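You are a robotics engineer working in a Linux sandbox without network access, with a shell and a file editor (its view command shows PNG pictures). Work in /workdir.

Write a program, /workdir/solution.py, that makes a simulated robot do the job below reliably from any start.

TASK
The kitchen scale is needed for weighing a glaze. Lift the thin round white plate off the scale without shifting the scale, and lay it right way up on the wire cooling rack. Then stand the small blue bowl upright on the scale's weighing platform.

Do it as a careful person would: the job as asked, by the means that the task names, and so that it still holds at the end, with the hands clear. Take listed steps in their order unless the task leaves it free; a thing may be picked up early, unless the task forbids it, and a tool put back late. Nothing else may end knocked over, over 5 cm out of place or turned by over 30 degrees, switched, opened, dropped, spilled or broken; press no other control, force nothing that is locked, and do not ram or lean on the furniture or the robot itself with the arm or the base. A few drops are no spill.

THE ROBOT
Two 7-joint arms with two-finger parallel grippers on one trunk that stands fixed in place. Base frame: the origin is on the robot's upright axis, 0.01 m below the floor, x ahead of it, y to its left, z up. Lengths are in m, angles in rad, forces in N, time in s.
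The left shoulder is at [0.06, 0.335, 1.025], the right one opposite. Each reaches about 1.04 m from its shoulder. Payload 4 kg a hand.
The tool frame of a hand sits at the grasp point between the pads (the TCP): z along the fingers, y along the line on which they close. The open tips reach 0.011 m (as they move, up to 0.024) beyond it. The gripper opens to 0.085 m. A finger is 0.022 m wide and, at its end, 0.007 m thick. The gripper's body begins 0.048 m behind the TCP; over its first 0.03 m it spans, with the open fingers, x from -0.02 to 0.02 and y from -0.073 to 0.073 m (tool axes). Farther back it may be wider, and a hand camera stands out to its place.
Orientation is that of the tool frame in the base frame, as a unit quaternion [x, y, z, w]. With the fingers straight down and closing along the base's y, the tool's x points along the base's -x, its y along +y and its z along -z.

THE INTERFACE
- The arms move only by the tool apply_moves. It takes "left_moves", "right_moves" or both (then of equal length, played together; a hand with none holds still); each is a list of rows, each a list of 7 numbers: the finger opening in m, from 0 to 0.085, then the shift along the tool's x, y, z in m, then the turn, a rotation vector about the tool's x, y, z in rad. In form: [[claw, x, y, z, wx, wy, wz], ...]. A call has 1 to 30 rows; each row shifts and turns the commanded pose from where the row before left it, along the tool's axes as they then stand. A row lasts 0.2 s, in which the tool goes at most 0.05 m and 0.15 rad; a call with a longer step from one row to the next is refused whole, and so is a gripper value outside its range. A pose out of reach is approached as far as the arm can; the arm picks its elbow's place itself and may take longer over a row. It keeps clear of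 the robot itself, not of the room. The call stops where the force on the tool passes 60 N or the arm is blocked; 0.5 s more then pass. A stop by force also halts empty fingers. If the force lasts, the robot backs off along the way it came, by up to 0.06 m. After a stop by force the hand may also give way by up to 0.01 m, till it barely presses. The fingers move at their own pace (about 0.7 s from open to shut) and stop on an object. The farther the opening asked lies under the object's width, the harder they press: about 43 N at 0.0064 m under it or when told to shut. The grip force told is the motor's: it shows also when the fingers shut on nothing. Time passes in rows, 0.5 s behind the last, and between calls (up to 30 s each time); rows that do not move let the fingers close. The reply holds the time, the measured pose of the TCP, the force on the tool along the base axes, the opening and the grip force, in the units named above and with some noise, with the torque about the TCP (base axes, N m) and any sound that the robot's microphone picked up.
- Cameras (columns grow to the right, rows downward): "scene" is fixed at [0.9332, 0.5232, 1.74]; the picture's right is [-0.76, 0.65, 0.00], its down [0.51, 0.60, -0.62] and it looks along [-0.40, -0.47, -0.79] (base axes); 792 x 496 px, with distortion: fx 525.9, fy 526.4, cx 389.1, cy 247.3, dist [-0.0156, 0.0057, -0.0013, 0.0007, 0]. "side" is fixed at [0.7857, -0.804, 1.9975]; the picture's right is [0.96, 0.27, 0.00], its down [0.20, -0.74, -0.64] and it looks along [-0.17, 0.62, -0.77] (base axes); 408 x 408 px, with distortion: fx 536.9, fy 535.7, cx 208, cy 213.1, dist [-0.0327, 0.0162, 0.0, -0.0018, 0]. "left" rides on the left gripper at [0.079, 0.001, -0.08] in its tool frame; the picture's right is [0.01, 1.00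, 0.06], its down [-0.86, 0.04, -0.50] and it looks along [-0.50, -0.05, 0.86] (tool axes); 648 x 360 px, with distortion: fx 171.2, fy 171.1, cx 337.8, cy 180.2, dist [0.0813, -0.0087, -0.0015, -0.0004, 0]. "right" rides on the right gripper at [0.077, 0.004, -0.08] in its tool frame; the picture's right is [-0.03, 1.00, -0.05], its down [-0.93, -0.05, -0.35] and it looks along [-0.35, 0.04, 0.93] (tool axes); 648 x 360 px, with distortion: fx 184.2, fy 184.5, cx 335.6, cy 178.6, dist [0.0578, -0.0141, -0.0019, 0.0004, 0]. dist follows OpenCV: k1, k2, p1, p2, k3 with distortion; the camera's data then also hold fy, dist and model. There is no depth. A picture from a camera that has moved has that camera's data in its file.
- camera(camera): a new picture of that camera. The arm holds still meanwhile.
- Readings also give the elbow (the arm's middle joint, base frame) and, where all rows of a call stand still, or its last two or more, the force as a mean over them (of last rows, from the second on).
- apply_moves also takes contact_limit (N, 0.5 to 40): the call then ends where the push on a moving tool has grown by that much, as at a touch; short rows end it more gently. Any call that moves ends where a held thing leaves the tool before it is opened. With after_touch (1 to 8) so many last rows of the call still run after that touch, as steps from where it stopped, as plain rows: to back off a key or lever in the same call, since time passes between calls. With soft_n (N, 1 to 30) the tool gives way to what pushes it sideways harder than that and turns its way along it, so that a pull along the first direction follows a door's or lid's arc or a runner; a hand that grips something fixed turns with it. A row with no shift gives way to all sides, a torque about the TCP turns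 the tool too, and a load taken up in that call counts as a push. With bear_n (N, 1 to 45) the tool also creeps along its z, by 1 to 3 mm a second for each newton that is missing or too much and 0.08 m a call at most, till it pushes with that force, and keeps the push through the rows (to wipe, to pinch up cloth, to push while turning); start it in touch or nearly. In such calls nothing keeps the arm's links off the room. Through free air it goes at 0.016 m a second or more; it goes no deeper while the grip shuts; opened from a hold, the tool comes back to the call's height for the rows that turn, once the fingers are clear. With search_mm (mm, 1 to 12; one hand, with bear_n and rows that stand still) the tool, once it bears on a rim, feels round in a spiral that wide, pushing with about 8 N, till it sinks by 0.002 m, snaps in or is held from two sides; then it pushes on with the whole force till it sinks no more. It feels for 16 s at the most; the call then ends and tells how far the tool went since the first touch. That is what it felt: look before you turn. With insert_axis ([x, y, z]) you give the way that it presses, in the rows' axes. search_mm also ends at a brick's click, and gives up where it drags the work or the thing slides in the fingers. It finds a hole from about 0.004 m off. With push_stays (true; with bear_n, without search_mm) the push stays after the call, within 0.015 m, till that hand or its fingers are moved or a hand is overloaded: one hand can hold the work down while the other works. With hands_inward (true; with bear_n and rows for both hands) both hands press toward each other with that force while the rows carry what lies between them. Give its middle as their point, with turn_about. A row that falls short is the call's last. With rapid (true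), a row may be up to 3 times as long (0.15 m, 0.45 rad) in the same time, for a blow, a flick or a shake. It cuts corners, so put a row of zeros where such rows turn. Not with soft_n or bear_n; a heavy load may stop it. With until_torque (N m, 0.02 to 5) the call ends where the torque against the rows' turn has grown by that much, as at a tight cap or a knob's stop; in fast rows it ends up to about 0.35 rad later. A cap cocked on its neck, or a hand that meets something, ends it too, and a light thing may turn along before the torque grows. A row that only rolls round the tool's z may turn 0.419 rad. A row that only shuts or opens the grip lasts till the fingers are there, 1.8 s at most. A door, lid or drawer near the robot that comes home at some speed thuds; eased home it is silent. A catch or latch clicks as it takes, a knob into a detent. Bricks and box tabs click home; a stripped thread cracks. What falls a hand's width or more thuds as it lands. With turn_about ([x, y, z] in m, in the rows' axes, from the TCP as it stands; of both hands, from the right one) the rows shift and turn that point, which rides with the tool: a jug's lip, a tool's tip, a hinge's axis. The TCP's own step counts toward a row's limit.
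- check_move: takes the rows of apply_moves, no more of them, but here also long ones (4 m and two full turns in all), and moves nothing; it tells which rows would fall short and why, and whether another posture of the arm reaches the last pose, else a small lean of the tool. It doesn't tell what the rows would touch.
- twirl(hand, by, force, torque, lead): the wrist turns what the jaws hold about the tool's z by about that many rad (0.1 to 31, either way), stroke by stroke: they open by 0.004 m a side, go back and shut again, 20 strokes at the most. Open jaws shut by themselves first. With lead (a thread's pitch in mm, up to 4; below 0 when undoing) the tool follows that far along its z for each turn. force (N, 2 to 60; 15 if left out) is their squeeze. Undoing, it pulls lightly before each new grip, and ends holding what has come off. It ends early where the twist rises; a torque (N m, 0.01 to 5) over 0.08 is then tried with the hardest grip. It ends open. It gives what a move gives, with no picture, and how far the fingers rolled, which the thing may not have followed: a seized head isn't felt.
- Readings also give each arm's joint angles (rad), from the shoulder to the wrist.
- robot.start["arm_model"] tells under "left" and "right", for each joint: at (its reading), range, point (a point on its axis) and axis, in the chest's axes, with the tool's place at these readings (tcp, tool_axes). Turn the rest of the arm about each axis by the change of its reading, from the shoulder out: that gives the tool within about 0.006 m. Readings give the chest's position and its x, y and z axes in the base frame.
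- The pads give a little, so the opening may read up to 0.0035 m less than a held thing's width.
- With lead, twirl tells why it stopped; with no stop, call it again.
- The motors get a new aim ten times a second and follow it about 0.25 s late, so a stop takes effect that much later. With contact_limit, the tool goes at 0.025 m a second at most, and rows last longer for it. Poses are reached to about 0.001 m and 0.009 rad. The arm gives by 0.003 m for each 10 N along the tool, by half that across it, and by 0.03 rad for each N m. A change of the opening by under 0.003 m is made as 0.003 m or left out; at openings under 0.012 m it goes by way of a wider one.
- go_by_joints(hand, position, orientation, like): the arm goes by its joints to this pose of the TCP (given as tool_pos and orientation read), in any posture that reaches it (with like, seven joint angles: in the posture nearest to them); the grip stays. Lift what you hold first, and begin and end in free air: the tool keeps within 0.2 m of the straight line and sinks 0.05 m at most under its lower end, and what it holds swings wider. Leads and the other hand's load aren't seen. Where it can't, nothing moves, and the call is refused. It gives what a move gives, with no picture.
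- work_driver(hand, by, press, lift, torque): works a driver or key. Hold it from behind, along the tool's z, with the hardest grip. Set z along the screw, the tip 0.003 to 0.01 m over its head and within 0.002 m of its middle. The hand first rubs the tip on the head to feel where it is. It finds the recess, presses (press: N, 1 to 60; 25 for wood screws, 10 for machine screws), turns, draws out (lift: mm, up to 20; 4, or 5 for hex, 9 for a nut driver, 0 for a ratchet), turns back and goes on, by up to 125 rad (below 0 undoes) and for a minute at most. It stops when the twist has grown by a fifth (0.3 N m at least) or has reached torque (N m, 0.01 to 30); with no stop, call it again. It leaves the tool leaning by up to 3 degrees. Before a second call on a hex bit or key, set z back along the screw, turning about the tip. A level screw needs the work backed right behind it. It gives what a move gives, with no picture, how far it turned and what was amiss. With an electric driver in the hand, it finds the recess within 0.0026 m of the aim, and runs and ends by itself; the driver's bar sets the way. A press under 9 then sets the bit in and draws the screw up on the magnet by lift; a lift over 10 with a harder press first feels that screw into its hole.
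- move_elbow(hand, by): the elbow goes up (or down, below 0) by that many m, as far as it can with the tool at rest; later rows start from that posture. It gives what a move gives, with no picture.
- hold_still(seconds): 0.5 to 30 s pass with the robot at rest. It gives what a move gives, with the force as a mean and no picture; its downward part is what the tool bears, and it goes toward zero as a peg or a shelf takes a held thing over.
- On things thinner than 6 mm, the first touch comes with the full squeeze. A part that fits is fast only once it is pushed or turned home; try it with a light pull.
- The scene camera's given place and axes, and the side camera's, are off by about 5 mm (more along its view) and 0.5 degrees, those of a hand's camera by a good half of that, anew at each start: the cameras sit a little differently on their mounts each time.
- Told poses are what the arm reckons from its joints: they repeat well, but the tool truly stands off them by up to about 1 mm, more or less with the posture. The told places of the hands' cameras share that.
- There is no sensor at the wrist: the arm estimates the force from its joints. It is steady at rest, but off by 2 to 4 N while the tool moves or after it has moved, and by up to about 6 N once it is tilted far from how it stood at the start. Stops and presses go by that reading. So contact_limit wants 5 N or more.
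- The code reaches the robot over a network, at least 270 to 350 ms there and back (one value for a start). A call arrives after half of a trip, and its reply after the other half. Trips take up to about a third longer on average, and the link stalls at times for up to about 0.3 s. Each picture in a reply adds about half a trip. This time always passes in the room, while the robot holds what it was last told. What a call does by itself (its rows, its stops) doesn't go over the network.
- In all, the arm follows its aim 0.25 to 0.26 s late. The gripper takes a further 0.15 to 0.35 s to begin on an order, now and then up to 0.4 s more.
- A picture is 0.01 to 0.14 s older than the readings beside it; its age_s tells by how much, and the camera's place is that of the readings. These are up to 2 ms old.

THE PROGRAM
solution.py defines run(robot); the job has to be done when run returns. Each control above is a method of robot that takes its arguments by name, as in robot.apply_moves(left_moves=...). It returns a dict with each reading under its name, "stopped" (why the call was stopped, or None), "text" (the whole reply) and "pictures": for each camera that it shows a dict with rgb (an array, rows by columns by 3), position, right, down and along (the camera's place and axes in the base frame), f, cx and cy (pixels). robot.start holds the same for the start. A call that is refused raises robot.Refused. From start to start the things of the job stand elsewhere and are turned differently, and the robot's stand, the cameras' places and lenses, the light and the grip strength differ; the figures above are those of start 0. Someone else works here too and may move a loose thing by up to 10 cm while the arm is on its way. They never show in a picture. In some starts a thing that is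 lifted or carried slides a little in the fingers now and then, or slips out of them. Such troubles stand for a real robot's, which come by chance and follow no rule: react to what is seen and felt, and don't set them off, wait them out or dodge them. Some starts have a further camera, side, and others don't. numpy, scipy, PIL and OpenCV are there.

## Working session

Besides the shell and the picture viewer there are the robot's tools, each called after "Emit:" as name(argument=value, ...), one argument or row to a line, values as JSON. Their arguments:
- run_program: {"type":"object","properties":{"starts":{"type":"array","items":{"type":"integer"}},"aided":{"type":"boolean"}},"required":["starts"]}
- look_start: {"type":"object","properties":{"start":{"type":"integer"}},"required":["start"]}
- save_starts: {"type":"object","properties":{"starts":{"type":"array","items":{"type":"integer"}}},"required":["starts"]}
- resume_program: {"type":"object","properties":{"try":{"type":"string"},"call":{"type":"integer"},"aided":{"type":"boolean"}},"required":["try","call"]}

Start 0 reads:
clock: 0.0
left_tool_pos: [0.4221, 0.1819, 1.1271]
left_orientation: [0.001, 1.0, 0.0, 0.0]
left_force: [0.0, 0.0, 0.0]
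left_torque: [0.0, 0.0, 0.0]
left_grip_width: 0.085
left_gripper_force: 0.0
left_joint angles: [-0.028, 0.223, -0.541, 1.379, 0.115, 1.571, 2.641]
left_elbow: [0.1499, 0.339, 1.436]
right_tool_pos: [0.3582, -0.114, 1.1523]
right_orientation: [0.0, 1.0, 0.0, 0.0]
right_force: [0.0, 0.0, 0.0]
right_torque: [0.0, 0.0, 0.0]
right_grip_width: 0.085
right_gripper_force: 0.1
right_joint angles: [0.621, 0.131, -0.002, 1.377, 0.0, 1.634, 2.519]
right_elbow: [0.1072, -0.3032, 1.4417]
chest position: [0.0001, 0.0001, 1.0249]
chest axes: [[1.0, -0.0004, 0.0], [0.0004, 1.0, 0.0], [0.0, 0.0, 1.0]]
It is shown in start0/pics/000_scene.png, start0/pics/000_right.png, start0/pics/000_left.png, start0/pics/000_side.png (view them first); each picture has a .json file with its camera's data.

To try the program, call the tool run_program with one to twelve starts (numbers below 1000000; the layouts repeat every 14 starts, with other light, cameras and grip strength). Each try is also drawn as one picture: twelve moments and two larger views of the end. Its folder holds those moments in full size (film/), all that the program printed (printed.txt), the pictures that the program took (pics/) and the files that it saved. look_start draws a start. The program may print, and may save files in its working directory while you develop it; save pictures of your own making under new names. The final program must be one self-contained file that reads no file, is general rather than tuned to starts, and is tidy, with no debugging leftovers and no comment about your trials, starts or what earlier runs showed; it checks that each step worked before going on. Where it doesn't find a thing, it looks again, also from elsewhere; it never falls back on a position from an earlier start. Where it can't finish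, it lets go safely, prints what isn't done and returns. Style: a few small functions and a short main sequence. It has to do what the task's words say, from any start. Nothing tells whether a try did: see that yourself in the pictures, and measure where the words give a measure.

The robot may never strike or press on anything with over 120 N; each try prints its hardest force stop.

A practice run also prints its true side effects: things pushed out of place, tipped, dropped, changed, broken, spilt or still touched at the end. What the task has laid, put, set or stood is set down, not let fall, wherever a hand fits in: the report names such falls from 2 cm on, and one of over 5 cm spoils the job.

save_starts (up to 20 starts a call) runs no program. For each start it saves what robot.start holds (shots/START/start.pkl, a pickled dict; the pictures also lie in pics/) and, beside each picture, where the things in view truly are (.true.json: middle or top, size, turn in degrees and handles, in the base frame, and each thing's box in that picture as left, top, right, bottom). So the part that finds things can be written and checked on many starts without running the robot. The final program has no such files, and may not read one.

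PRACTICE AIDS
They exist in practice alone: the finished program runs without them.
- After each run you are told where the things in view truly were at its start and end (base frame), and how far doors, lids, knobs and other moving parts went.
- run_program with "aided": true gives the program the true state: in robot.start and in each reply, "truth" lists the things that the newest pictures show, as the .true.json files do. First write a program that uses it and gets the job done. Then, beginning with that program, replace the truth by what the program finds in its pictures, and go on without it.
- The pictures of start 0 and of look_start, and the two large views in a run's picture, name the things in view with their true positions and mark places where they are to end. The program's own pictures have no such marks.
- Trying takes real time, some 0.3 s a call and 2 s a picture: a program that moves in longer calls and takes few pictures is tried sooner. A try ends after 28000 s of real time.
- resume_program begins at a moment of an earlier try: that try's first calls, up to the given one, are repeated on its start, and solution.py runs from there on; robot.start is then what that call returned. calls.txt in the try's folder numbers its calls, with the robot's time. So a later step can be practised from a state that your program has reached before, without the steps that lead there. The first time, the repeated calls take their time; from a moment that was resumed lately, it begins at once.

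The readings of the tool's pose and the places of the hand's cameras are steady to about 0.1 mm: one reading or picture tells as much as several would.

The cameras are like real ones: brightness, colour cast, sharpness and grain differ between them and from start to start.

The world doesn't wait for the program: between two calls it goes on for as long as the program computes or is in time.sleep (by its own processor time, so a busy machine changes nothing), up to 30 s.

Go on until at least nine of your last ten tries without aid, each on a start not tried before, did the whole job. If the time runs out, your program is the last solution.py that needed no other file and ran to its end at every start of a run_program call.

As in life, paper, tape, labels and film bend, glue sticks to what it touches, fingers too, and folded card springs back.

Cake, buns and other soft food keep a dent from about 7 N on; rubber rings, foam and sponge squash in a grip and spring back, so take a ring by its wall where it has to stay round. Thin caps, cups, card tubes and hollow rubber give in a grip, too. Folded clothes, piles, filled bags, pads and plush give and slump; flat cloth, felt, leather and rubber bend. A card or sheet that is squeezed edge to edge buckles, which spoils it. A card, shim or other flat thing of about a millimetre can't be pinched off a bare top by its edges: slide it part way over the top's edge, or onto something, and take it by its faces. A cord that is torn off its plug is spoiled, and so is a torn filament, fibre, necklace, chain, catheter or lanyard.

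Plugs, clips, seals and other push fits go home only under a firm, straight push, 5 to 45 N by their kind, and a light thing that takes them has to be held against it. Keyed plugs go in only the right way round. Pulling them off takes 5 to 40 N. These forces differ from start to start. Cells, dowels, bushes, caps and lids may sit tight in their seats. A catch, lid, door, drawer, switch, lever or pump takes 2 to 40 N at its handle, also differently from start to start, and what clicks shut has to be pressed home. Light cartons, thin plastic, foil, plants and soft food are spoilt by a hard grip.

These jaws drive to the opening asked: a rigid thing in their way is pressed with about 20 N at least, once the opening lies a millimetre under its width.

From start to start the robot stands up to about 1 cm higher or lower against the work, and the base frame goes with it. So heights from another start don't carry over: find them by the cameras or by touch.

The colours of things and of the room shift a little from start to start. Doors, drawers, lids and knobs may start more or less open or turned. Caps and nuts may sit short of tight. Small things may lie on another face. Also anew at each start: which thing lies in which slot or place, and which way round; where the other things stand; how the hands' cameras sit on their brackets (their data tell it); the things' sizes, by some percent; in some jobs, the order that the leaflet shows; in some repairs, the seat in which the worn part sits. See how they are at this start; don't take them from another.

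```bash
cd /workdir; ls -laR . | head -50; for f in start0/pics/*.json; do echo $f; cat $f; echo; done; nproc; python3 -c "import cv2, scipy, numpy; print(cv2.__version__, scipy.__version__, numpy.__version__)"; pip list 2>/dev/null
```

```text
.:
total 16
drwxr-xr-x  4 agent agent 4096 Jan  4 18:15 .
drwxr-xr-x 22 root  root  4096 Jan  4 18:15 ..
drwxr-xr-x  2 agent agent 4096 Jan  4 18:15 pics
drwxr-xr-x  3 agent agent 4096 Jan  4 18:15 start0

./pics:
total 8
drwxr-xr-x 2 agent agent 4096 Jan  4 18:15 .
drwxr-xr-x 4 agent agent 4096 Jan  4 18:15 ..

./start0:
total 12
drwxr-xr-x 3 agent agent 4096 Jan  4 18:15 .
drwxr-xr-x 4 agent agent 4096 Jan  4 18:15 ..
drwxr-xr-x 2 agent agent 4096 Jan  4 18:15 pics

./start0/pics:
total 1512
drwxr-xr-x 2 agent agent   4096 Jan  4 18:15 .
drwxr-xr-x 3 agent agent   4096 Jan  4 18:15 ..
-rw-r--r-- 1 agent agent    279 Jan  1  1970 000_left.json
-rw-r--r-- 1 agent agent 332770 Jan  1  1970 000_left.png
-rw-r--r-- 1 agent agent    276 Jan  1  1970 000_right.json
-rw-r--r-- 1 agent agent 318138 Jan  1  1970 000_right.png
-rw-r--r-- 1 agent agent    273 Jan  1  1970 000_scene.json
-rw-r--r-- 1 agent agent 611462 Jan  1  1970 000_scene.png
-rw-r--r-- 1 agent agent    273 Jan  1  1970 000_side.json
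-rw-r--r-- 1 agent agent 251049 Jan  1  1970 000_side.png
start0/pics/000_left.json
{"position": [0.3427, 0.1827, 1.2067], "right": [-0.0074, 0.998, -0.0625], "down": [0.8633, 0.0379, 0.5033], "along": [0.5046, -0.0502, -0.8619], "f": 171.2, "cx": 337.8, "cy": 180.2, "fy": 171.1, "dist": [0.0813, -0.0087, -0.0015, -0.0004, 0], "model": "radial", "age_s": 0.038}
start0/pics/000_right.json
{"position": [0.2819, -0.1102, 1.2333], "right": [0.0286, 0.9983, 0.051], "down": [0.9343, -0.0449, 0.3536], "along": [0.3553, 0.0375, -0.934], "f": 184.2, "cx": 335.6, "cy": 178.6, "fy": 184.5, "dist": [0.0578, -0.0141, -0.0019, 0.0004, 0], "model": "radial", "age_s": 0.031}
start0/pics/000_scene.json
{"position": [0.9332, 0.5232, 1.74], "right": [-0.7603, 0.6496, 0.0], "down": [0.5102, 0.5971, -0.619], "along": [-0.4021, -0.4706, -0.7854], "f": 525.9, "cx": 389.1, "cy": 247.3, "fy": 526.4, "dist": [-0.0156, 0.0057, -0.0013, 0.0007, 0], "model": "radial", "age_s": 0.04}
start0/pics/000_side.json
{"position": [0.7857, -0.804, 1.9975], "right": [0.9638, 0.2666, 0.0], "down": [0.2041, -0.7377, -0.6435], "along": [-0.1716, 0.6202, -0.7654], "f": 536.9, "cx": 208.0, "cy": 213.1, "fy": 535.7, "dist": [-0.0327, 0.0162, 0.0, -0.0018, 0], "model": "radial", "age_s": 0.035}
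2
4.12.0 1.16.1 2.3.5
```

View /workdir/start0/pics/000_scene.png

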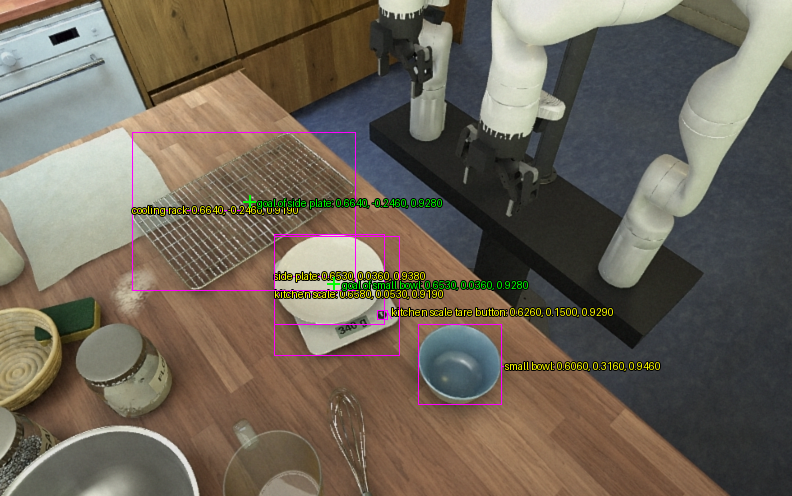

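View /workdir/start0/pics/000_right.png

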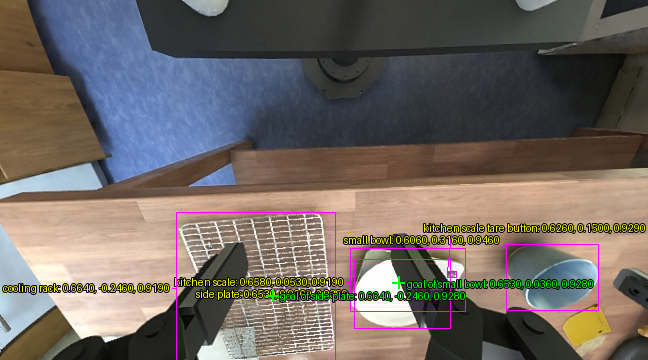

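View /workdir/start0/pics/000_left.png

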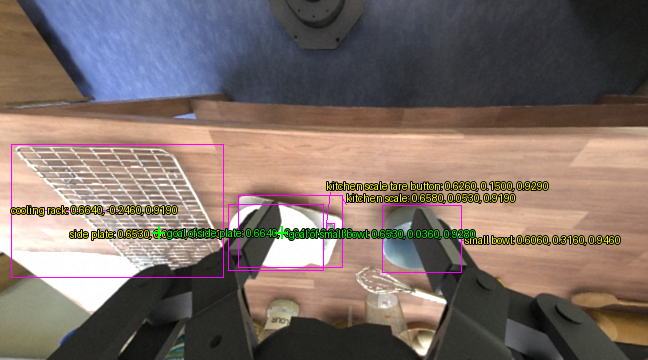

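View /workdir/start0/pics/000_side.png

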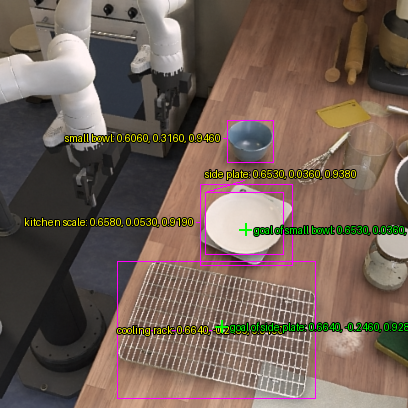

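Emit:
save_starts(
  starts=[0,1,2,3,4,5,6,7,8,9,10,11,12,13,14,15,16,17,18,19],
)

```text
shots/0: start.pkl, pics/000_scene.true.json, pics/000_right.true.json, pics/000_left.true.json, pics/000_side.true.json
shots/1: start.pkl, pics/000_scene.true.json, pics/000_right.true.json, pics/000_left.true.json, pics/000_side.true.json
shots/2: start.pkl, pics/000_scene.true.json, pics/000_right.true.json, pics/000_left.true.json, pics/000_side.true.json
shots/3: start.pkl, pics/000_scene.true.json, pics/000_right.true.json, pics/000_left.true.json, pics/000_side.true.json
shots/4: start.pkl, pics/000_scene.true.json, pics/000_right.true.json, pics/000_left.true.json, pics/000_side.true.json
shots/5: start.pkl, pics/000_scene.true.json, pics/000_right.true.json, pics/000_left.true.json, pics/000_side.true.json
shots/6: start.pkl, pics/000_scene.true.json, pics/000_right.true.json, pics/000_left.true.json, pics/000_side.true.json
shots/7: start.pkl, pics/000_scene.true.json, pics/000_right.true.json, pics/000_left.true.json, pics/000_side.true.json
shots/8: start.pkl, pics/000_scene.true.json, pics/000_right.true.json, pics/000_left.true.json, pics/000_side.true.json
shots/9: start.pkl, pics/000_scene.true.json, pics/000_right.true.json, pics/000_left.true.json, pics/000_side.true.json
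shots/10: start.pkl, pics/000_scene.true.json, pics/000_right.true.json, pics/000_left.true.json, pics/000_side.true.json
shots/11: start.pkl, pics/000_scene.true.json, pics/000_right.true.json, pics/000_left.true.json, pics/000_side.true.json
shots/12: start.pkl, pics/000_scene.true.json, pics/000_right.true.json, pics/000_left.true.json, pics/000_side.true.json
shots/13: start.pkl, pics/000_scene.true.json, pics/000_right.true.json, pics/000_left.true.json, pics/000_side.true.json
shots/14: start.pkl, pics/000_scene.true.json, pics/000_right.true.json, pics/000_left.true.json, pics/000_side.true.json
shots/15: start.pkl, pics/000_scene.true.json, pics/000_right.true.json, pics/000_left.true.json, pics/000_side.true.json
shots/16: start.pkl, pics/000_scene.true.json, pics/000_right.true.json, pics/000_left.true.json, pics/000_side.true.json
shots/17: start.pkl, pics/000_scene.true.json, pics/000_right.true.json, pics/000_left.true.json, pics/000_side.true.json
shots/18: start.pkl, pics/000_scene.true.json, pics/000_right.true.json, pics/000_left.true.json, pics/000_side.true.json
shots/19: start.pkl, pics/000_scene.true.json, pics/000_right.true.json, pics/000_left.true.json, pics/000_side.true.json
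```

```bash
cd /workdir; ls shots/0/pics; cat shots/0/pics/000_scene.true.json; echo; python3 -c "
import pickle,json
s=pickle.load(open('shots/0/start.pkl','rb'))
for k,v in s.items():
    if k=='pictures':
        for c,p in v.items(): print(c,{a:(b if a!='rgb' else b.shape) for a,b in p.items()})
    else: print(k,':',v)
for i in range(20):
    t=json.load(open(f'shots/{i}/pics/000_scene.true.json'))
    print(i,t)
"
```

```text
000_left.json
000_left.png
000_left.true.json
000_right.json
000_right.png
000_right.true.json
000_scene.json
000_scene.png
000_scene.true.json
000_side.json
000_side.png
000_side.true.json
{"time_s": 0.0, "things": [{"name": "side plate", "centre": [0.653, 0.036, 0.938], "size": [0.2, 0.197, 0.02], "yaw": 166.0, "tilt": 0, "foot_top_z": [0.928, 0.948], "box": [274, 234, 384, 324]}, {"name": "cooling rack", "top": [0.664, -0.246, 0.928], "size": [0.38, 0.24], "yaw": -178.0}, {"name": "small bowl", "centre": [0.606, 0.316, 0.946], "size": [0.128, 0.128, 0.073], "yaw": -50.0, "tilt": 0, "foot_top_z": [0.91, 0.983], "box": [418, 324, 501, 404]}, {"name": "kitchen scale pan", "top": [0.653, 0.036, 0.928], "size": [0.146, 0.14], "yaw": 166.0}, {"name": "kitchen scale tare button", "centre": [0.626, 0.15, 0.929], "handles": [[0.626, 0.15, 0.93]], "moves": "slides", "axis": [0.0, 0.0, -1.0], "now": -0.0, "shut_open": [0.0, 0.002], "box": [377, 310, 387, 319]}, {"name": "kitchen scale", "centre": [0.658, 0.053, 0.919], "size": [0.17, 0.22, 0.018], "yaw": 166.0, "tilt": 0, "foot_top_z": [0.91, 0.928], "box": [274, 236, 399, 355]}, {"name": "cooling rack", "centre": [0.664, -0.246, 0.919], "size": [0.4, 0.26, 0.018], "yaw": -178.0, "tilt": 0, "foot_top_z": [0.91, 0.928], "box": [132, 132, 355, 290]}]}
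stopped : None
text : clock: 0.0
left_tool_pos: [0.4221, 0.1819, 1.1271]
left_orientation: [0.001, 1.0, 0.0, 0.0]
left_force: [0.0, 0.0, 0.0]
left_torque: [0.0, 0.0, 0.0]
left_grip_width: 0.085
left_gripper_force: 0.0
left_joint angles: [-0.028, 0.223, -0.541, 1.379, 0.115, 1.571, 2.641]
left_elbow: [0.1499, 0.339, 1.436]
right_tool_pos: [0.3582, -0.114, 1.1523]
right_orientation: [0.0, 1.0, 0.0, 0.0]
right_force: [0.0, 0.0, 0.0]
right_torque: [0.0, 0.0, 0.0]
right_grip_width: 0.085
right_gripper_force: 0.1
right_joint angles: [0.621, 0.131, -0.002, 1.377, 0.0, 1.634, 2.519]
right_elbow: [0.1072, -0.3032, 1.4417]
chest position: [0.0001, 0.0001, 1.0249]
chest axes: [[1.0, -0.0004, 0.0], [0.0004, 1.0, 0.0], [0.0, 0.0, 1.0]]
clock : 0.0
left_tool_pos : [0.4221, 0.1819, 1.1271]
left_orientation : [0.001, 1.0, 0.0, 0.0]
left_force : [0.0, 0.0, 0.0]
left_torque : [0.0, 0.0, 0.0]
left_grip_width : 0.085
left_gripper_force : 0.0
left_joint angles : [-0.028, 0.223, -0.541, 1.379, 0.115, 1.571, 2.641]
left_elbow : [0.1499, 0.339, 1.436]
right_tool_pos : [0.3582, -0.114, 1.1523]
right_orientation : [0.0, 1.0, 0.0, 0.0]
right_force : [0.0, 0.0, 0.0]
right_torque : [0.0, 0.0, 0.0]
right_grip_width : 0.085
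right_gripper_force : 0.1
right_joint angles : [0.621, 0.131, -0.002, 1.377, 0.0, 1.634, 2.519]
right_elbow : [0.1072, -0.3032, 1.4417]
chest position : [0.0001, 0.0001, 1.0249]
chest axes : [[1.0, -0.0004, 0.0], [0.0004, 1.0, 0.0], [0.0, 0.0, 1.0]]
scene {'position': array([0.9332, 0.5232, 1.74  ]), 'right': array([-0.7603,  0.6496,  0.    ]), 'down': array([ 0.5102,  0.5971, -0.619 ]), 'along': array([-0.4021, -0.4706, -0.7854]), 'f': 525.9, 'cx': 389.1, 'cy': 247.3, 'fy': 526.4, 'dist': array([-0.0156,  0.0057, -0.0013,  0.0007,  0.    ]), 'model': 'radial', 'age_s': 0.04, 'rgb': (496, 792, 3)}
right {'position': array([ 0.2819, -0.1102,  1.2333]), 'right': array([0.0286, 0.9983, 0.051 ]), 'down': array([ 0.9343, -0.0449,  0.3536]), 'along': array([ 0.3553,  0.0375, -0.934 ]), 'f': 184.2, 'cx': 335.6, 'cy': 178.6, 'fy': 184.5, 'dist': array([ 0.0578, -0.0141, -0.0019,  0.0004,  0.    ]), 'model': 'radial', 'age_s': 0.031, 'rgb': (360, 648, 3)}
left {'position': array([0.3427, 0.1827, 1.2067]), 'right': array([-0.0074,  0.998 , -0.0625]), 'down': array([0.8633, 0.0379, 0.5033]), 'along': array([ 0.5046, -0.0502, -0.8619]), 'f': 171.2, 'cx': 337.8, 'cy': 180.2, 'fy': 171.1, 'dist': array([ 0.0813, -0.0087, -0.0015, -0.0004,  0.    ]), 'model': 'radial', 'age_s': 0.038, 'rgb': (360, 648, 3)}
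side {'position': array([ 0.7857, -0.804 ,  1.9975]), 'right': array([0.9638, 0.2666, 0.    ]), 'down': array([ 0.2041, -0.7377, -0.6435]), 'along': array([-0.1716,  0.6202, -0.7654]), 'f': 536.9, 'cx': 208.0, 'cy': 213.1, 'fy': 535.7, 'dist': array([-0.0327,  0.0162,  0.    , -0.0018,  0.    ]), 'model': 'radial', 'age_s': 0.035, 'rgb': (408, 408, 3)}
arm_model : {'left': {'at': [-0.02862, 0.2234, -0.5414, 1.37829, 0.11432, 1.57167, 2.64051], 'range': [[-3.05433, 3.05433], [-2.19911, 2.19911], [-3.05433, 3.05433], [0.03491, 2.53073], [-3.05433, 3.05433], [-2.04204, 2.04204], [-3.05433, 3.05433]], 'point': [[0.06, 0.33, -0.1284], [0.0598, 0.3354, 0.0], [0.1062, 0.3431, 0.2052], [0.1498, 0.3389, 0.411], [0.3295, 0.2331, 0.4118], [0.4223, 0.182, 0.4118], [0.4221, 0.1819, 0.2444]], 'axis': [[0.0, 0.0, -1.0], [-0.0286, 0.9996, 0.0], [0.2214, 0.0063, 0.9752], [0.4778, 0.8711, -0.1141], [0.8768, -0.4809, 0.0002], [0.4809, 0.8768, 0.0], [-0.0006, 0.0003, -1.0]], 'slides': [False, False, False, False, False, False, False], 'tcp': [0.422, 0.1819, 0.1023], 'tool_axes': [[-1.0, 0.0006, 0.0006], [0.0006, 1.0, 0.0003], [-0.0006, 0.0003, -1.0]]}, 'right': {'at': [0.62134, 0.1302, -0.00175, 1.37741, 0.00017, 1.63398, 2.51834], 'range': [[-3.05433, 3.05433], [-2.19911, 2.19911], [-3.05433, 3.05433], [0.03491, 2.53073], [-3.05433, 3.05433], [-2.04204, 2.04204], [-3.05433, 3.05433]], 'point': [[0.06, -0.33, -0.1284], [0.0631, -0.3344, 0.0], [0.0891, -0.3236, 0.2086], [0.1075, -0.3026, 0.4172], [0.2727, -0.176, 0.4303], [0.3585, -0.1142, 0.437], [0.3584, -0.114, 0.2696]], 'axis': [[0.0, 0.0, 1.0], [-0.5822, 0.8131, 0.0], [-0.1056, -0.0756, -0.9915], [-0.5836, 0.8121, 0.0002], [-0.8105, -0.5824, -0.063], [-0.5836, 0.8121, 0.0001], [0.0002, 0.0, 1.0]], 'slides': [False, False, False, False,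 False, False, False], 'tcp': [0.3583, -0.114, 0.1275], 'tool_axes': [[-1.0, 0.0001, 0.0002], [0.0001, 1.0, 0.0], [-0.0002, 0.0, -1.0]]}}
0 {'time_s': 0.0, 'things': [{'name': 'side plate', 'centre': [0.653, 0.036, 0.938], 'size': [0.2, 0.197, 0.02], 'yaw': 166.0, 'tilt': 0, 'foot_top_z': [0.928, 0.948], 'box': [274, 234, 384, 324]}, {'name': 'cooling rack', 'top': [0.664, -0.246, 0.928], 'size': [0.38, 0.24], 'yaw': -178.0}, {'name': 'small bowl', 'centre': [0.606, 0.316, 0.946], 'size': [0.128, 0.128, 0.073], 'yaw': -50.0, 'tilt': 0, 'foot_top_z': [0.91, 0.983], 'box': [418, 324, 501, 404]}, {'name': 'kitchen scale pan', 'top': [0.653, 0.036, 0.928], 'size': [0.146, 0.14], 'yaw': 166.0}, {'name': 'kitchen scale tare button', 'centre': [0.626, 0.15, 0.929], 'handles': [[0.626, 0.15, 0.93]], 'moves': 'slides', 'axis': [0.0, 0.0, -1.0], 'now': -0.0, 'shut_open': [0.0, 0.002], 'box': [377, 310, 387, 319]}, {'name': 'kitchen scale', 'centre': [0.658, 0.053, 0.919], 'size': [0.17, 0.22, 0.018], 'yaw': 166.0, 'tilt': 0, 'foot_top_z': [0.91, 0.928], 'box': [274, 236, 399, 355]}, {'name': 'cooling rack', 'centre': [0.664, -0.246, 0.919], 'size': [0.4, 0.26, 0.018], 'yaw': -178.0, 'tilt': 0, 'foot_top_z': [0.91, 0.928], 'box': [132, 132, 355, 290]}]}
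1 {'time_s': 0.0, 'things': [{'name': 'side plate', 'centre': [0.726, 0.025, 0.919], 'size': [0.2, 0.197, 0.02], 'yaw': -169.0, 'tilt': 0, 'foot_top_z': [0.909, 0.929], 'box': [255, 252, 369, 338]}, {'name': 'cooling rack', 'top': [0.675, -0.315, 0.909], 'size': [0.38, 0.24], 'yaw': -40.0}, {'name': 'small bowl', 'centre': [0.61, 0.307, 0.928], 'size': [0.128, 0.128, 0.073], 'yaw': 170.0, 'tilt': 0, 'foot_top_z': [0.891, 0.964], 'box': [389, 358, 479, 447]}, {'name': 'kitchen scale pan', 'top': [0.726, 0.025, 0.909], 'size': [0.146, 0.14], 'yaw': -169.0}, {'name': 'kitchen scale tare button', 'centre': [0.652, 0.116, 0.91], 'handles': [[0.652, 0.116, 0.912]], 'moves': 'slides', 'axis': [0.0, 0.0, -1.0], 'now': -0.0, 'shut_open': [0.0, 0.002], 'box': [363, 321, 374, 330]}]}
2 {'time_s': 0.0, 'things': [{'name': 'side plate', 'centre': [0.68, 0.015, 0.93], 'size': [0.2, 0.197, 0.02], 'yaw': -175.0, 'tilt': 0, 'foot_top_z': [0.92, 0.94], 'box': [245, 225, 377, 310]}, {'name': 'cooling rack', 'top': [0.739, -0.25, 0.921], 'size': [0.38, 0.24], 'yaw': -163.0}, {'name': 'small bowl', 'centre': [0.636, 0.375, 0.939], 'size': [0.128, 0.128, 0.073], 'yaw': 102.0, 'tilt': 0, 'foot_top_z': [0.902, 0.975], 'box': [472, 325, 577, 422]}, {'name': 'kitchen scale pan', 'top': [0.68, 0.015, 0.92], 'size': [0.146, 0.14], 'yaw': -175.0}, {'name': 'kitchen scale tare button', 'centre': [0.615, 0.113, 0.921], 'handles': [[0.615, 0.113, 0.923]], 'moves': 'slides', 'axis': [0.0, 0.0, -1.0], 'now': -0.0, 'shut_open': [0.0, 0.002], 'box': [380, 280, 393, 288]}, {'name': 'kitchen scale', 'centre': [0.678, 0.033, 0.911], 'size': [0.17, 0.22, 0.018], 'yaw': -175.0, 'tilt': 0, 'foot_top_z': [0.902, 0.92], 'box': [236, 263, 406, 342]}, {'name': 'cooling rack', 'centre': [0.739, -0.25, 0.912], 'size':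 [0.4, 0.26, 0.018], 'yaw': -163.0, 'tilt': 0, 'foot_top_z': [0.902, 0.921], 'box': [48, 150, 311, 313]}, {'name': 'whisk', 'centre': [0.761, 0.301, 0.929], 'size': [0.289, 0.056, 0.053], 'yaw': -124.0, 'tilt': 0, 'foot_top_z': [0.902, 0.956], 'handles': [[0.804, 0.368, 0.916]], 'box': [374, 322, 442, 502]}]}
3 {'time_s': 0.0, 'things': [{'name': 'side plate', 'centre': [0.763, 0.055, 0.938], 'size': [0.2, 0.197, 0.02], 'yaw': 171.0, 'tilt': 0, 'foot_top_z': [0.928, 0.948], 'box': [403, 176, 496, 239]}, {'name': 'cooling rack', 'top': [0.755, -0.289, 0.928], 'size': [0.38, 0.24], 'yaw': 154.0}, {'name': 'small bowl', 'centre': [0.583, 0.303, 0.946], 'size': [0.128, 0.128, 0.073], 'yaw': 169.0, 'tilt': 0, 'foot_top_z': [0.91, 0.983], 'box': [348, 111, 400, 156]}, {'name': 'kitchen scale pan', 'top': [0.763, 0.055, 0.928], 'size': [0.146, 0.14], 'yaw': 171.0}, {'name': 'kitchen scale tare button', 'centre': [0.725, 0.166, 0.929], 'handles': [[0.725, 0.166, 0.93]], 'moves': 'slides', 'axis': [0.0, 0.0, -1.0], 'now': -0.0, 'shut_open': [0.0, 0.002]}, {'name': 'cooling rack', 'centre': [0.755, -0.29, 0.919], 'size': [0.4, 0.26, 0.018], 'yaw': 154.0, 'tilt': 0, 'foot_top_z': [0.909, 0.928], 'box': [312, 261, 581, 475]}, {'name': 'kitchen scale', 'centre': [0.766, 0.072, 0.919], 'size': [0.17, 0.22, 0.018], 'yaw': 171.0, 'tilt': 0, 'foot_top_z': [0.91, 0.928], 'box': [404, 172, 492, 248]}]}
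4 {'time_s': 0.0, 'things': [{'name': 'side plate', 'centre': [0.684, 0.082, 0.923], 'size': [0.2, 0.197, 0.02], 'yaw': -170.0, 'tilt': 0, 'foot_top_z': [0.913, 0.933], 'box': [392, 258, 507, 346]}, {'name': 'cooling rack', 'top': [0.732, -0.216, 0.914], 'size': [0.38, 0.24], 'yaw': -2.0}, {'name': 'small bowl', 'centre': [0.531, 0.475, 0.932], 'size': [0.128, 0.128, 0.073], 'yaw': 16.0, 'tilt': 0, 'foot_top_z': [0.895, 0.968], 'box': [542, 155, 603, 209]}, {'name': 'kitchen scale pan', 'top': [0.684, 0.082, 0.913], 'size': [0.146, 0.14], 'yaw': -170.0}, {'name': 'kitchen scale tare button', 'centre': [0.611, 0.174, 0.914], 'handles': [[0.611, 0.174, 0.916]], 'moves': 'slides', 'axis': [0.0, 0.0, -1.0], 'now': -0.0, 'shut_open': [0.0, 0.002], 'box': [466, 258, 475, 264]}, {'name': 'cooling rack', 'centre': [0.732, -0.216, 0.905], 'size': [0.4, 0.26, 0.018], 'yaw': -2.0, 'tilt': 0, 'foot_top_z': [0.895, 0.914], 'box': [192, 284, 430, 502]}, {'name': 'kitchen scale', 'centre': [0.681, 0.1, 0.904], 'size': [0.17, 0.22, 0.018], 'yaw': -170.0, 'tilt': 0, 'foot_top_z': [0.895, 0.913], 'box': [383, 252, 528, 363]}]}
5 {'time_s': 0.0, 'things': [{'name': 'side plate', 'centre': [0.649, -0.013, 0.933], 'size': [0.2, 0.197, 0.02], 'yaw': -177.0, 'tilt': 0, 'foot_top_z': [0.923, 0.943], 'box': [245, 189, 340, 250]}, {'name': 'cooling rack', 'top': [0.635, -0.333, 0.923], 'size': [0.38, 0.24], 'yaw': -15.0}, {'name': 'small bowl', 'centre': [0.511, 0.435, 0.941], 'size': [0.128, 0.128, 0.073], 'yaw': -129.0, 'tilt': 0, 'foot_top_z': [0.905, 0.978], 'box': [368, 339, 454, 423]}, {'name': 'kitchen scale pan', 'top': [0.649, -0.013, 0.923], 'size': [0.146, 0.14], 'yaw': -177.0}, {'name': 'kitchen scale tare button', 'centre': [0.588, 0.088, 0.924], 'handles': [[0.588, 0.088, 0.925]], 'moves':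 'slides', 'axis': [0.0, 0.0, -1.0], 'now': -0.0, 'shut_open': [0.0, 0.002], 'box': [324, 248, 333, 255]}, {'name': 'kitchen scale', 'centre': [0.648, 0.005, 0.914], 'size': [0.17, 0.22, 0.018], 'yaw': -177.0, 'tilt': 0, 'foot_top_z': [0.905, 0.923], 'box': [256, 229, 344, 274]}, {'name': 'cooling rack', 'centre': [0.635, -0.333, 0.914], 'size': [0.4, 0.26, 0.018], 'yaw': -15.0, 'tilt': 0, 'foot_top_z': [0.905, 0.924], 'box': [199, 120, 366, 177]}]}
6 {'time_s': 0.0, 'things': [{'name': 'side plate', 'centre': [0.632, 0.067, 0.923], 'size': [0.2, 0.197, 0.02], 'yaw': -160.0, 'tilt': 0, 'foot_top_z': [0.913, 0.933], 'box': [450, 252, 553, 334]}, {'name': 'cooling rack', 'top': [0.722, -0.246, 0.914], 'size': [0.38, 0.24], 'yaw': -7.0}, {'name': 'small bowl', 'centre': [0.456, 0.459, 0.932], 'size': [0.128, 0.128, 0.073], 'yaw': 103.0, 'tilt': 0, 'foot_top_z': [0.895, 0.968], 'box': [531, 137, 585, 184]}, {'name': 'kitchen scale pan', 'top': [0.632, 0.067, 0.913], 'size': [0.146, 0.14], 'yaw': -160.0}, {'name': 'kitchen scale tare button', 'centre': [0.545, 0.145, 0.914], 'handles': [[0.545, 0.145, 0.916]], 'moves': 'slides', 'axis': [0.0, 0.0, -1.0], 'now': -0.0, 'shut_open': [0.0, 0.002], 'box': [490, 249, 498, 252]}, {'name': 'kitchen scale', 'centre': [0.626, 0.084, 0.904], 'size': [0.17, 0.22, 0.018], 'yaw': -160.0, 'tilt': 0, 'foot_top_z': [0.895, 0.913], 'box': [444, 243, 559, 347]}, {'name': 'cooling rack', 'centre': [0.722, -0.246, 0.905], 'size': [0.4, 0.26, 0.018], 'yaw': -7.0, 'tilt': 0, 'foot_top_z': [0.895, 0.914], 'box': [286, 316, 552, 508]}]}
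7 {'time_s': 0.0, 'things': [{'name': 'side plate', 'centre': [0.686, -0.017, 0.921], 'size': [0.2, 0.197, 0.02], 'yaw': 176.0, 'tilt': 0, 'foot_top_z': [0.911, 0.931], 'box': [311, 207, 396, 280]}, {'name': 'cooling rack', 'top': [0.79, -0.317, 0.911], 'size': [0.38, 0.24], 'yaw': -171.0}, {'name': 'small bowl', 'centre': [0.697, 0.356, 0.93], 'size': [0.128, 0.128, 0.073], 'yaw': -60.0, 'tilt': 0, 'foot_top_z': [0.893, 0.966], 'box': [348, 366, 416, 435]}, {'name': 'kitchen scale pan', 'top': [0.686, -0.017, 0.911], 'size': [0.146, 0.14], 'yaw': 176.0}, {'name': 'kitchen scale tare button', 'centre': [0.638, 0.09, 0.912], 'handles': [[0.638, 0.09, 0.914]], 'moves': 'slides', 'axis': [0.0, 0.0, -1.0], 'now': -0.0, 'shut_open': [0.0, 0.002], 'box': [379, 278, 386, 285]}]}
8 {'time_s': 0.0, 'things': [{'name': 'side plate', 'centre': [0.696, -0.014, 0.918], 'size': [0.2, 0.197, 0.02], 'yaw': 170.0, 'tilt': 0, 'foot_top_z': [0.908, 0.928], 'box': [290, 241, 403, 327]}, {'name': 'cooling rack', 'top': [0.746, -0.328, 0.908], 'size': [0.38, 0.24], 'yaw': 2.0}, {'name': 'small bowl', 'centre': [0.696, 0.305, 0.927], 'size': [0.128, 0.128, 0.073], 'yaw': -142.0, 'tilt': 0, 'foot_top_z': [0.89, 0.963], 'box': [469, 326, 556, 409]}, {'name': 'kitchen scale pan', 'top': [0.696, -0.014, 0.908], 'size': [0.146, 0.14], 'yaw': 170.0}, {'name': 'kitchen scale tare button', 'centre': [0.661, 0.098, 0.909], 'handles': [[0.661, 0.098, 0.911]], 'moves': 'slides', 'axis': [0.0, 0.0, -1.0], 'now': -0.0, 'shut_open': [0.0, 0.002], 'box': [405, 299, 415, 308]}, {'name': 'kitchen scale', 'centre': [0.7, 0.004, 0.899], 'size': [0.17, 0.22, 0.018], 'yaw': 170.0, 'tilt': 0, 'foot_top_z': [0.89, 0.908], 'box': [283, 278, 426, 358]}]}
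9 {'time_s': 0.0, 'things': [{'name': 'side plate', 'centre': [0.649, -0.132, 0.932], 'size': [0.2, 0.197, 0.02], 'yaw': 166.0, 'tilt': 0, 'foot_top_z': [0.922, 0.942], 'box': [368, 271, 510, 371]}, {'name': 'cooling rack', 'top': [0.585, -0.357, 0.922], 'size': [0.38, 0.24], 'yaw': 173.0}, {'name': 'small bowl', 'centre': [0.679, 0.297, 0.941], 'size': [0.128, 0.128, 0.073], 'yaw': -115.0, 'tilt': 0, 'foot_top_z': [0.904, 0.977], 'box': [538, 152, 612, 213]}, {'name': 'kitchen scale pan', 'top': [0.649, -0.132, 0.922], 'size': [0.146, 0.14], 'yaw': 166.0}, {'name': 'kitchen scale tare button', 'centre': [0.622, -0.017, 0.923], 'handles': [[0.622, -0.017, 0.925]], 'moves': 'slides', 'axis': [0.0, 0.0, -1.0], 'now': -0.0, 'shut_open': [0.0, 0.002]}, {'name': 'kitchen scale', 'centre': [0.654, -0.114, 0.913], 'size': [0.17, 0.22, 0.018], 'yaw': 166.0, 'tilt': 0, 'foot_top_z': [0.904, 0.922], 'box': [356, 265, 536, 394]}, {'name': 'cooling rack', 'centre': [0.585, -0.357, 0.913], 'size': [0.4, 0.26, 0.018], 'yaw': 173.0, 'tilt': 0, 'foot_top_z': [0.904, 0.922], 'box': [127, 294, 488, 502]}]}
10 {'time_s': 0.0, 'things': [{'name': 'side plate', 'centre': [0.789, -0.024, 0.919], 'size': [0.2, 0.197, 0.02], 'yaw': 175.0, 'tilt': 0, 'foot_top_z': [0.909, 0.929], 'box': [422, 261, 546, 363]}, {'name': 'cooling rack', 'top': [0.744, -0.316, 0.909], 'size': [0.38, 0.24], 'yaw': -178.0}, {'name': 'small bowl', 'centre': [0.66, 0.28, 0.928], 'size': [0.128, 0.128, 0.073], 'yaw': 104.0, 'tilt': 0, 'foot_top_z': [0.891, 0.964], 'box': [467, 141, 534, 200]}, {'name': 'kitchen scale pan', 'top': [0.789, -0.024, 0.909], 'size': [0.146, 0.14], 'yaw': 175.0}, {'name': 'kitchen scale tare button', 'centre': [0.744, 0.085, 0.91], 'handles': [[0.744, 0.085, 0.912]], 'moves': 'slides', 'axis':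 [0.0, 0.0, -1.0], 'now': -0.0, 'shut_open': [0.0, 0.002], 'box': [483, 258, 494, 263]}, {'name': 'cooling rack', 'centre': [0.744, -0.316, 0.9], 'size': [0.4, 0.26, 0.018], 'yaw': -178.0, 'tilt': 0, 'foot_top_z': [0.891, 0.909], 'box': [188, 317, 519, 511]}]}
11 {'time_s': 0.0, 'things': [{'name': 'side plate', 'centre': [0.696, -0.056, 0.92], 'size': [0.2, 0.197, 0.02], 'yaw': 174.0, 'tilt': 0, 'foot_top_z': [0.91, 0.93], 'box': [262, 262, 399, 357]}, {'name': 'cooling rack', 'top': [0.635, -0.282, 0.91], 'size': [0.38, 0.24], 'yaw': 173.0}, {'name': 'small bowl', 'centre': [0.644, 0.159, 0.928], 'size': [0.128, 0.128, 0.073], 'yaw': -180.0, 'tilt': 0, 'foot_top_z': [0.892, 0.965], 'box': [309, 367, 420, 475]}, {'name': 'kitchen scale pan', 'top': [0.696, -0.056, 0.91], 'size': [0.146, 0.14], 'yaw': 174.0}, {'name': 'kitchen scale tare button', 'centre': [0.653, 0.054, 0.911], 'handles': [[0.653, 0.054, 0.912]], 'moves': 'slides', 'axis': [0.0, 0.0, -1.0], 'now': -0.0, 'shut_open': [0.0, 0.002], 'box': [354, 365, 365, 369]}, {'name': 'cooling rack', 'centre': [0.635, -0.282, 0.901], 'size': [0.4, 0.26, 0.018], 'yaw': 173.0, 'tilt': 0, 'foot_top_z': [0.892, 0.91], 'box': [245, 184, 486, 280]}, {'name': 'kitchen scale', 'centre': [0.698, -0.038, 0.901], 'size': [0.17, 0.22, 0.018], 'yaw': 174.0, 'tilt': 0, 'foot_top_z': [0.892, 0.91], 'box': [257, 278, 393, 385]}]}
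12 {'time_s': 0.0, 'things': [{'name': 'side plate', 'centre': [0.685, 0.088, 0.931], 'size': [0.2, 0.197, 0.02], 'yaw': -160.0, 'tilt': 0, 'foot_top_z': [0.921, 0.941], 'box': [443, 222, 559, 292]}, {'name': 'cooling rack', 'top': [0.743, -0.262, 0.921], 'size': [0.38, 0.24], 'yaw': -2.0}, {'name': 'small bowl', 'centre': [0.518, 0.341, 0.94], 'size': [0.128, 0.128, 0.073], 'yaw': 22.0, 'tilt': 0, 'foot_top_z': [0.903, 0.976], 'box': [457, 142, 518, 193]}, {'name': 'kitchen scale pan', 'top': [0.685, 0.088, 0.921], 'size': [0.146, 0.14], 'yaw': -160.0}, {'name': 'kitchen scale tare button', 'centre': [0.598, 0.167, 0.922], 'handles': [[0.598, 0.167, 0.924]], 'moves': 'slides', 'axis': [0.0, 0.0, -1.0], 'now': -0.0, 'shut_open': [0.0, 0.002]}, {'name': 'kitchen scale', 'centre': [0.679, 0.105, 0.912], 'size': [0.17, 0.22, 0.018], 'yaw': -160.0, 'tilt': 0, 'foot_top_z': [0.903, 0.921], 'box': [442, 220, 552, 307]}]}
13 {'time_s': 0.0, 'things': [{'name': 'side plate', 'centre': [0.699, -0.008, 0.931], 'size': [0.2, 0.197, 0.02], 'yaw': -171.0, 'tilt': 0, 'foot_top_z': [0.921, 0.941], 'box': [248, 244, 352, 332]}, {'name': 'cooling rack', 'top': [0.693, -0.325, 0.922], 'size': [0.38, 0.24], 'yaw': -156.0}, {'name': 'small bowl', 'centre': [0.556, 0.316, 0.94], 'size': [0.128, 0.128, 0.073], 'yaw': 39.0, 'tilt': 0, 'foot_top_z': [0.903, 0.976], 'box': [431, 327, 505, 399]}, {'name': 'kitchen scale pan', 'top': [0.699, -0.008, 0.921], 'size': [0.146, 0.14], 'yaw': -171.0}, {'name': 'kitchen scale tare button', 'centre': [0.629, 0.086, 0.922], 'handles': [[0.629, 0.086, 0.924]], 'moves': 'slides', 'axis': [0.0, 0.0, -1.0], 'now': -0.0, 'shut_open': [0.0, 0.002], 'box': [353, 300, 363, 308]}, {'name': 'kitchen scale', 'centre': [0.696, 0.009, 0.912], 'size': [0.17, 0.22, 0.018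], 'yaw': -171.0, 'tilt': 0, 'foot_top_z': [0.903, 0.921], 'box': [243, 243, 373, 359]}, {'name': 'whisk', 'centre': [0.778, 0.279, 0.93], 'size': [0.289, 0.056, 0.053], 'yaw': -128.0, 'tilt': 0, 'foot_top_z': [0.903, 0.957], 'handles': [[0.826, 0.343, 0.917]], 'box': [339, 350, 369, 499]}]}
14 {'time_s': 0.0, 'things': [{'name': 'side plate', 'centre': [0.653, 0.036, 0.938], 'size': [0.2, 0.197, 0.02], 'yaw': 166.0, 'tilt': 0, 'foot_top_z': [0.928, 0.948], 'box': [400, 250, 538, 342]}, {'name': 'cooling rack', 'top': [0.664, -0.246, 0.928], 'size': [0.38, 0.24], 'yaw': -178.0}, {'name': 'small bowl', 'centre': [0.606, 0.316, 0.946], 'size': [0.128, 0.128, 0.073], 'yaw': -50.0, 'tilt': 0, 'foot_top_z': [0.91, 0.983], 'box': [527, 170, 605, 235]}, {'name': 'kitchen scale pan', 'top': [0.653, 0.036, 0.928], 'size': [0.146, 0.14], 'yaw': 166.0}, {'name': 'cooling rack', 'centre': [0.664, -0.246, 0.919], 'size': [0.4, 0.26, 0.018], 'yaw': -178.0, 'tilt': 0, 'foot_top_z': [0.91, 0.928], 'box': [147, 290, 502, 517]}, {'name': 'kitchen scale', 'centre': [0.658, 0.053, 0.919], 'size': [0.17, 0.22, 0.018], 'yaw': 166.0, 'tilt': 0, 'foot_top_z': [0.91, 0.928], 'box': [391, 250, 568, 361]}, {'name': 'kitchen scale tare button', 'centre': [0.626, 0.15, 0.929], 'handles': [[0.626, 0.15, 0.93]], 'moves': 'slides', 'axis': [0.0, 0.0, -1.0], 'now': -0.0, 'shut_open': [0.0, 0.002]}]}
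15 {'time_s': 0.0, 'things': [{'name': 'side plate', 'centre': [0.726, 0.025, 0.919], 'size': [0.2, 0.197, 0.02], 'yaw': -169.0, 'tilt': 0, 'foot_top_z': [0.909, 0.929], 'box': [478, 248, 600, 345]}, {'name': 'cooling rack', 'top': [0.675, -0.315, 0.909], 'size': [0.38, 0.24], 'yaw': -40.0}, {'name': 'small bowl', 'centre': [0.61, 0.307, 0.928], 'size': [0.128, 0.128, 0.073], 'yaw': 170.0, 'tilt': 0, 'foot_top_z': [0.891, 0.964], 'box': [530, 140, 597, 200]}, {'name': 'kitchen scale pan', 'top': [0.726, 0.025, 0.909], 'size': [0.146, 0.14], 'yaw': -169.0}, {'name': 'kitchen scale tare button', 'centre': [0.652, 0.116, 0.91], 'handles': [[0.652, 0.116, 0.912]], 'moves': 'slides', 'axis': [0.0, 0.0, -1.0], 'now': -0.0, 'shut_open': [0.0, 0.002], 'box': [521, 244, 531, 249]}, {'name': 'cooling rack', 'centre': [0.675, -0.315, 0.9], 'size': [0.4, 0.26, 0.018], 'yaw': -40.0, 'tilt': 0, 'foot_top_z': [0.891, 0.91], 'box': [282, 310, 498, 503]}, {'name': 'kitchen scale', 'centre': [0.723, 0.043, 0.9], 'size': [0.17, 0.22, 0.018], 'yaw': -169.0, 'tilt': 0, 'foot_top_z': [0.891, 0.909], 'box': [472, 238, 604, 361]}]}
16 {'time_s': 0.0, 'things': [{'name': 'side plate', 'centre': [0.68, 0.015, 0.93], 'size': [0.2, 0.197, 0.02], 'yaw': -175.0, 'tilt': 0, 'foot_top_z': [0.92, 0.94], 'box': [371, 225, 475, 297]}, {'name': 'cooling rack', 'top': [0.739, -0.25, 0.921], 'size': [0.38, 0.24], 'yaw': -163.0}, {'name': 'small bowl', 'centre': [0.636, 0.375, 0.939], 'size': [0.128, 0.128, 0.073], 'yaw': 102.0, 'tilt': 0, 'foot_top_z': [0.902, 0.975], 'box': [414, 131, 468, 177]}, {'name': 'kitchen scale pan', 'top': [0.68, 0.015, 0.92], 'size': [0.146, 0.14], 'yaw': -175.0}, {'name': 'kitchen scale tare button', 'centre': [0.615, 0.113, 0.921], 'handles': [[0.615, 0.113, 0.923]], 'moves': 'slides',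 'axis': [0.0, 0.0, -1.0], 'now': -0.0, 'shut_open': [0.0, 0.002]}, {'name': 'kitchen scale', 'centre': [0.678, 0.033, 0.911], 'size': [0.17, 0.22, 0.018], 'yaw': -175.0, 'tilt': 0, 'foot_top_z': [0.902, 0.92], 'box': [372, 221, 471, 308]}]}
17 {'time_s': 0.0, 'things': [{'name': 'side plate', 'centre': [0.763, 0.055, 0.938], 'size': [0.2, 0.197, 0.02], 'yaw': 171.0, 'tilt': 0, 'foot_top_z': [0.928, 0.948], 'box': [420, 201, 514, 265]}, {'name': 'cooling rack', 'top': [0.755, -0.289, 0.928], 'size': [0.38, 0.24], 'yaw': 154.0}, {'name': 'small bowl', 'centre': [0.583, 0.303, 0.946], 'size': [0.128, 0.128, 0.073], 'yaw': 169.0, 'tilt': 0, 'foot_top_z': [0.91, 0.983], 'box': [375, 133, 427, 177]}, {'name': 'kitchen scale pan', 'top': [0.763, 0.055, 0.928], 'size': [0.146, 0.14], 'yaw': 171.0}, {'name': 'kitchen scale tare button', 'centre': [0.725, 0.166, 0.929], 'handles': [[0.725, 0.166, 0.93]], 'moves': 'slides', 'axis': [0.0, 0.0, -1.0], 'now': -0.0, 'shut_open': [0.0, 0.002]}, {'name': 'cooling rack', 'centre': [0.755, -0.29, 0.919], 'size': [0.4, 0.26, 0.018], 'yaw': 154.0, 'tilt': 0, 'foot_top_z': [0.909, 0.928], 'box': [310, 281, 587, 512]}]}
18 {'time_s': 0.0, 'things': [{'name': 'side plate', 'centre': [0.684, 0.082, 0.923], 'size': [0.2, 0.197, 0.02], 'yaw': -170.0, 'tilt': 0, 'foot_top_z': [0.913, 0.933], 'box': [255, 242, 361, 327]}, {'name': 'cooling rack', 'top': [0.732, -0.216, 0.914], 'size': [0.38, 0.24], 'yaw': -2.0}, {'name': 'small bowl', 'centre': [0.531, 0.475, 0.932], 'size': [0.128, 0.128, 0.073], 'yaw': 16.0, 'tilt': 0, 'foot_top_z': [0.895, 0.968], 'box': [472, 350, 553, 429]}, {'name': 'kitchen scale pan', 'top': [0.684, 0.082, 0.913], 'size': [0.146, 0.14], 'yaw': -170.0}, {'name': 'kitchen scale tare button', 'centre': [0.611, 0.174, 0.914], 'handles':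 [[0.611, 0.174, 0.916]], 'moves': 'slides', 'axis': [0.0, 0.0, -1.0], 'now': -0.0, 'shut_open': [0.0, 0.002], 'box': [362, 297, 372, 306]}, {'name': 'kitchen scale', 'centre': [0.681, 0.1, 0.904], 'size': [0.17, 0.22, 0.018], 'yaw': -170.0, 'tilt': 0, 'foot_top_z': [0.895, 0.913], 'box': [250, 279, 382, 354]}, {'name': 'whisk', 'centre': [0.756, 0.419, 0.922], 'size': [0.289, 0.056, 0.053], 'yaw': -68.0, 'tilt': 0, 'foot_top_z': [0.895, 0.948], 'handles': [[0.724, 0.492, 0.909]], 'box': [302, 398, 458, 505]}]}
19 {'time_s': 0.0, 'things': [{'name': 'side plate', 'centre': [0.649, -0.013, 0.933], 'size': [0.2, 0.197, 0.02], 'yaw': -177.0, 'tilt': 0, 'foot_top_z': [0.923, 0.943], 'box': [227, 226, 346, 312]}, {'name': 'cooling rack', 'top': [0.635, -0.333, 0.923], 'size': [0.38, 0.24], 'yaw': -15.0}, {'name': 'small bowl', 'centre': [0.511, 0.435, 0.941], 'size': [0.128, 0.128, 0.073], 'yaw': -129.0, 'tilt': 0, 'foot_top_z': [0.905, 0.978], 'box': [514, 319, 606, 405]}, {'name': 'kitchen scale pan', 'top': [0.649, -0.013, 0.923], 'size': [0.146, 0.14], 'yaw': -177.0}, {'name': 'cooling rack', 'centre': [0.635, -0.333, 0.914], 'size': [0.4, 0.26, 0.018], 'yaw': -15.0, 'tilt': 0, 'foot_top_z': [0.905, 0.924], 'box': [76, 130, 307, 266]}, {'name': 'kitchen scale tare button', 'centre': [0.588, 0.088, 0.924], 'handles': [[0.588, 0.088, 0.925]], 'moves': 'slides', 'axis': [0.0, 0.0, -1.0], 'now': -0.0, 'shut_open': [0.0, 0.002], 'box': [349, 279, 359, 288]}, {'name': 'kitchen scale', 'centre': [0.648, 0.005, 0.914], 'size': [0.17, 0.22, 0.018], 'yaw': -177.0, 'tilt': 0, 'foot_top_z': [0.905, 0.923], 'box': [220, 262, 371, 341]}]}
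```

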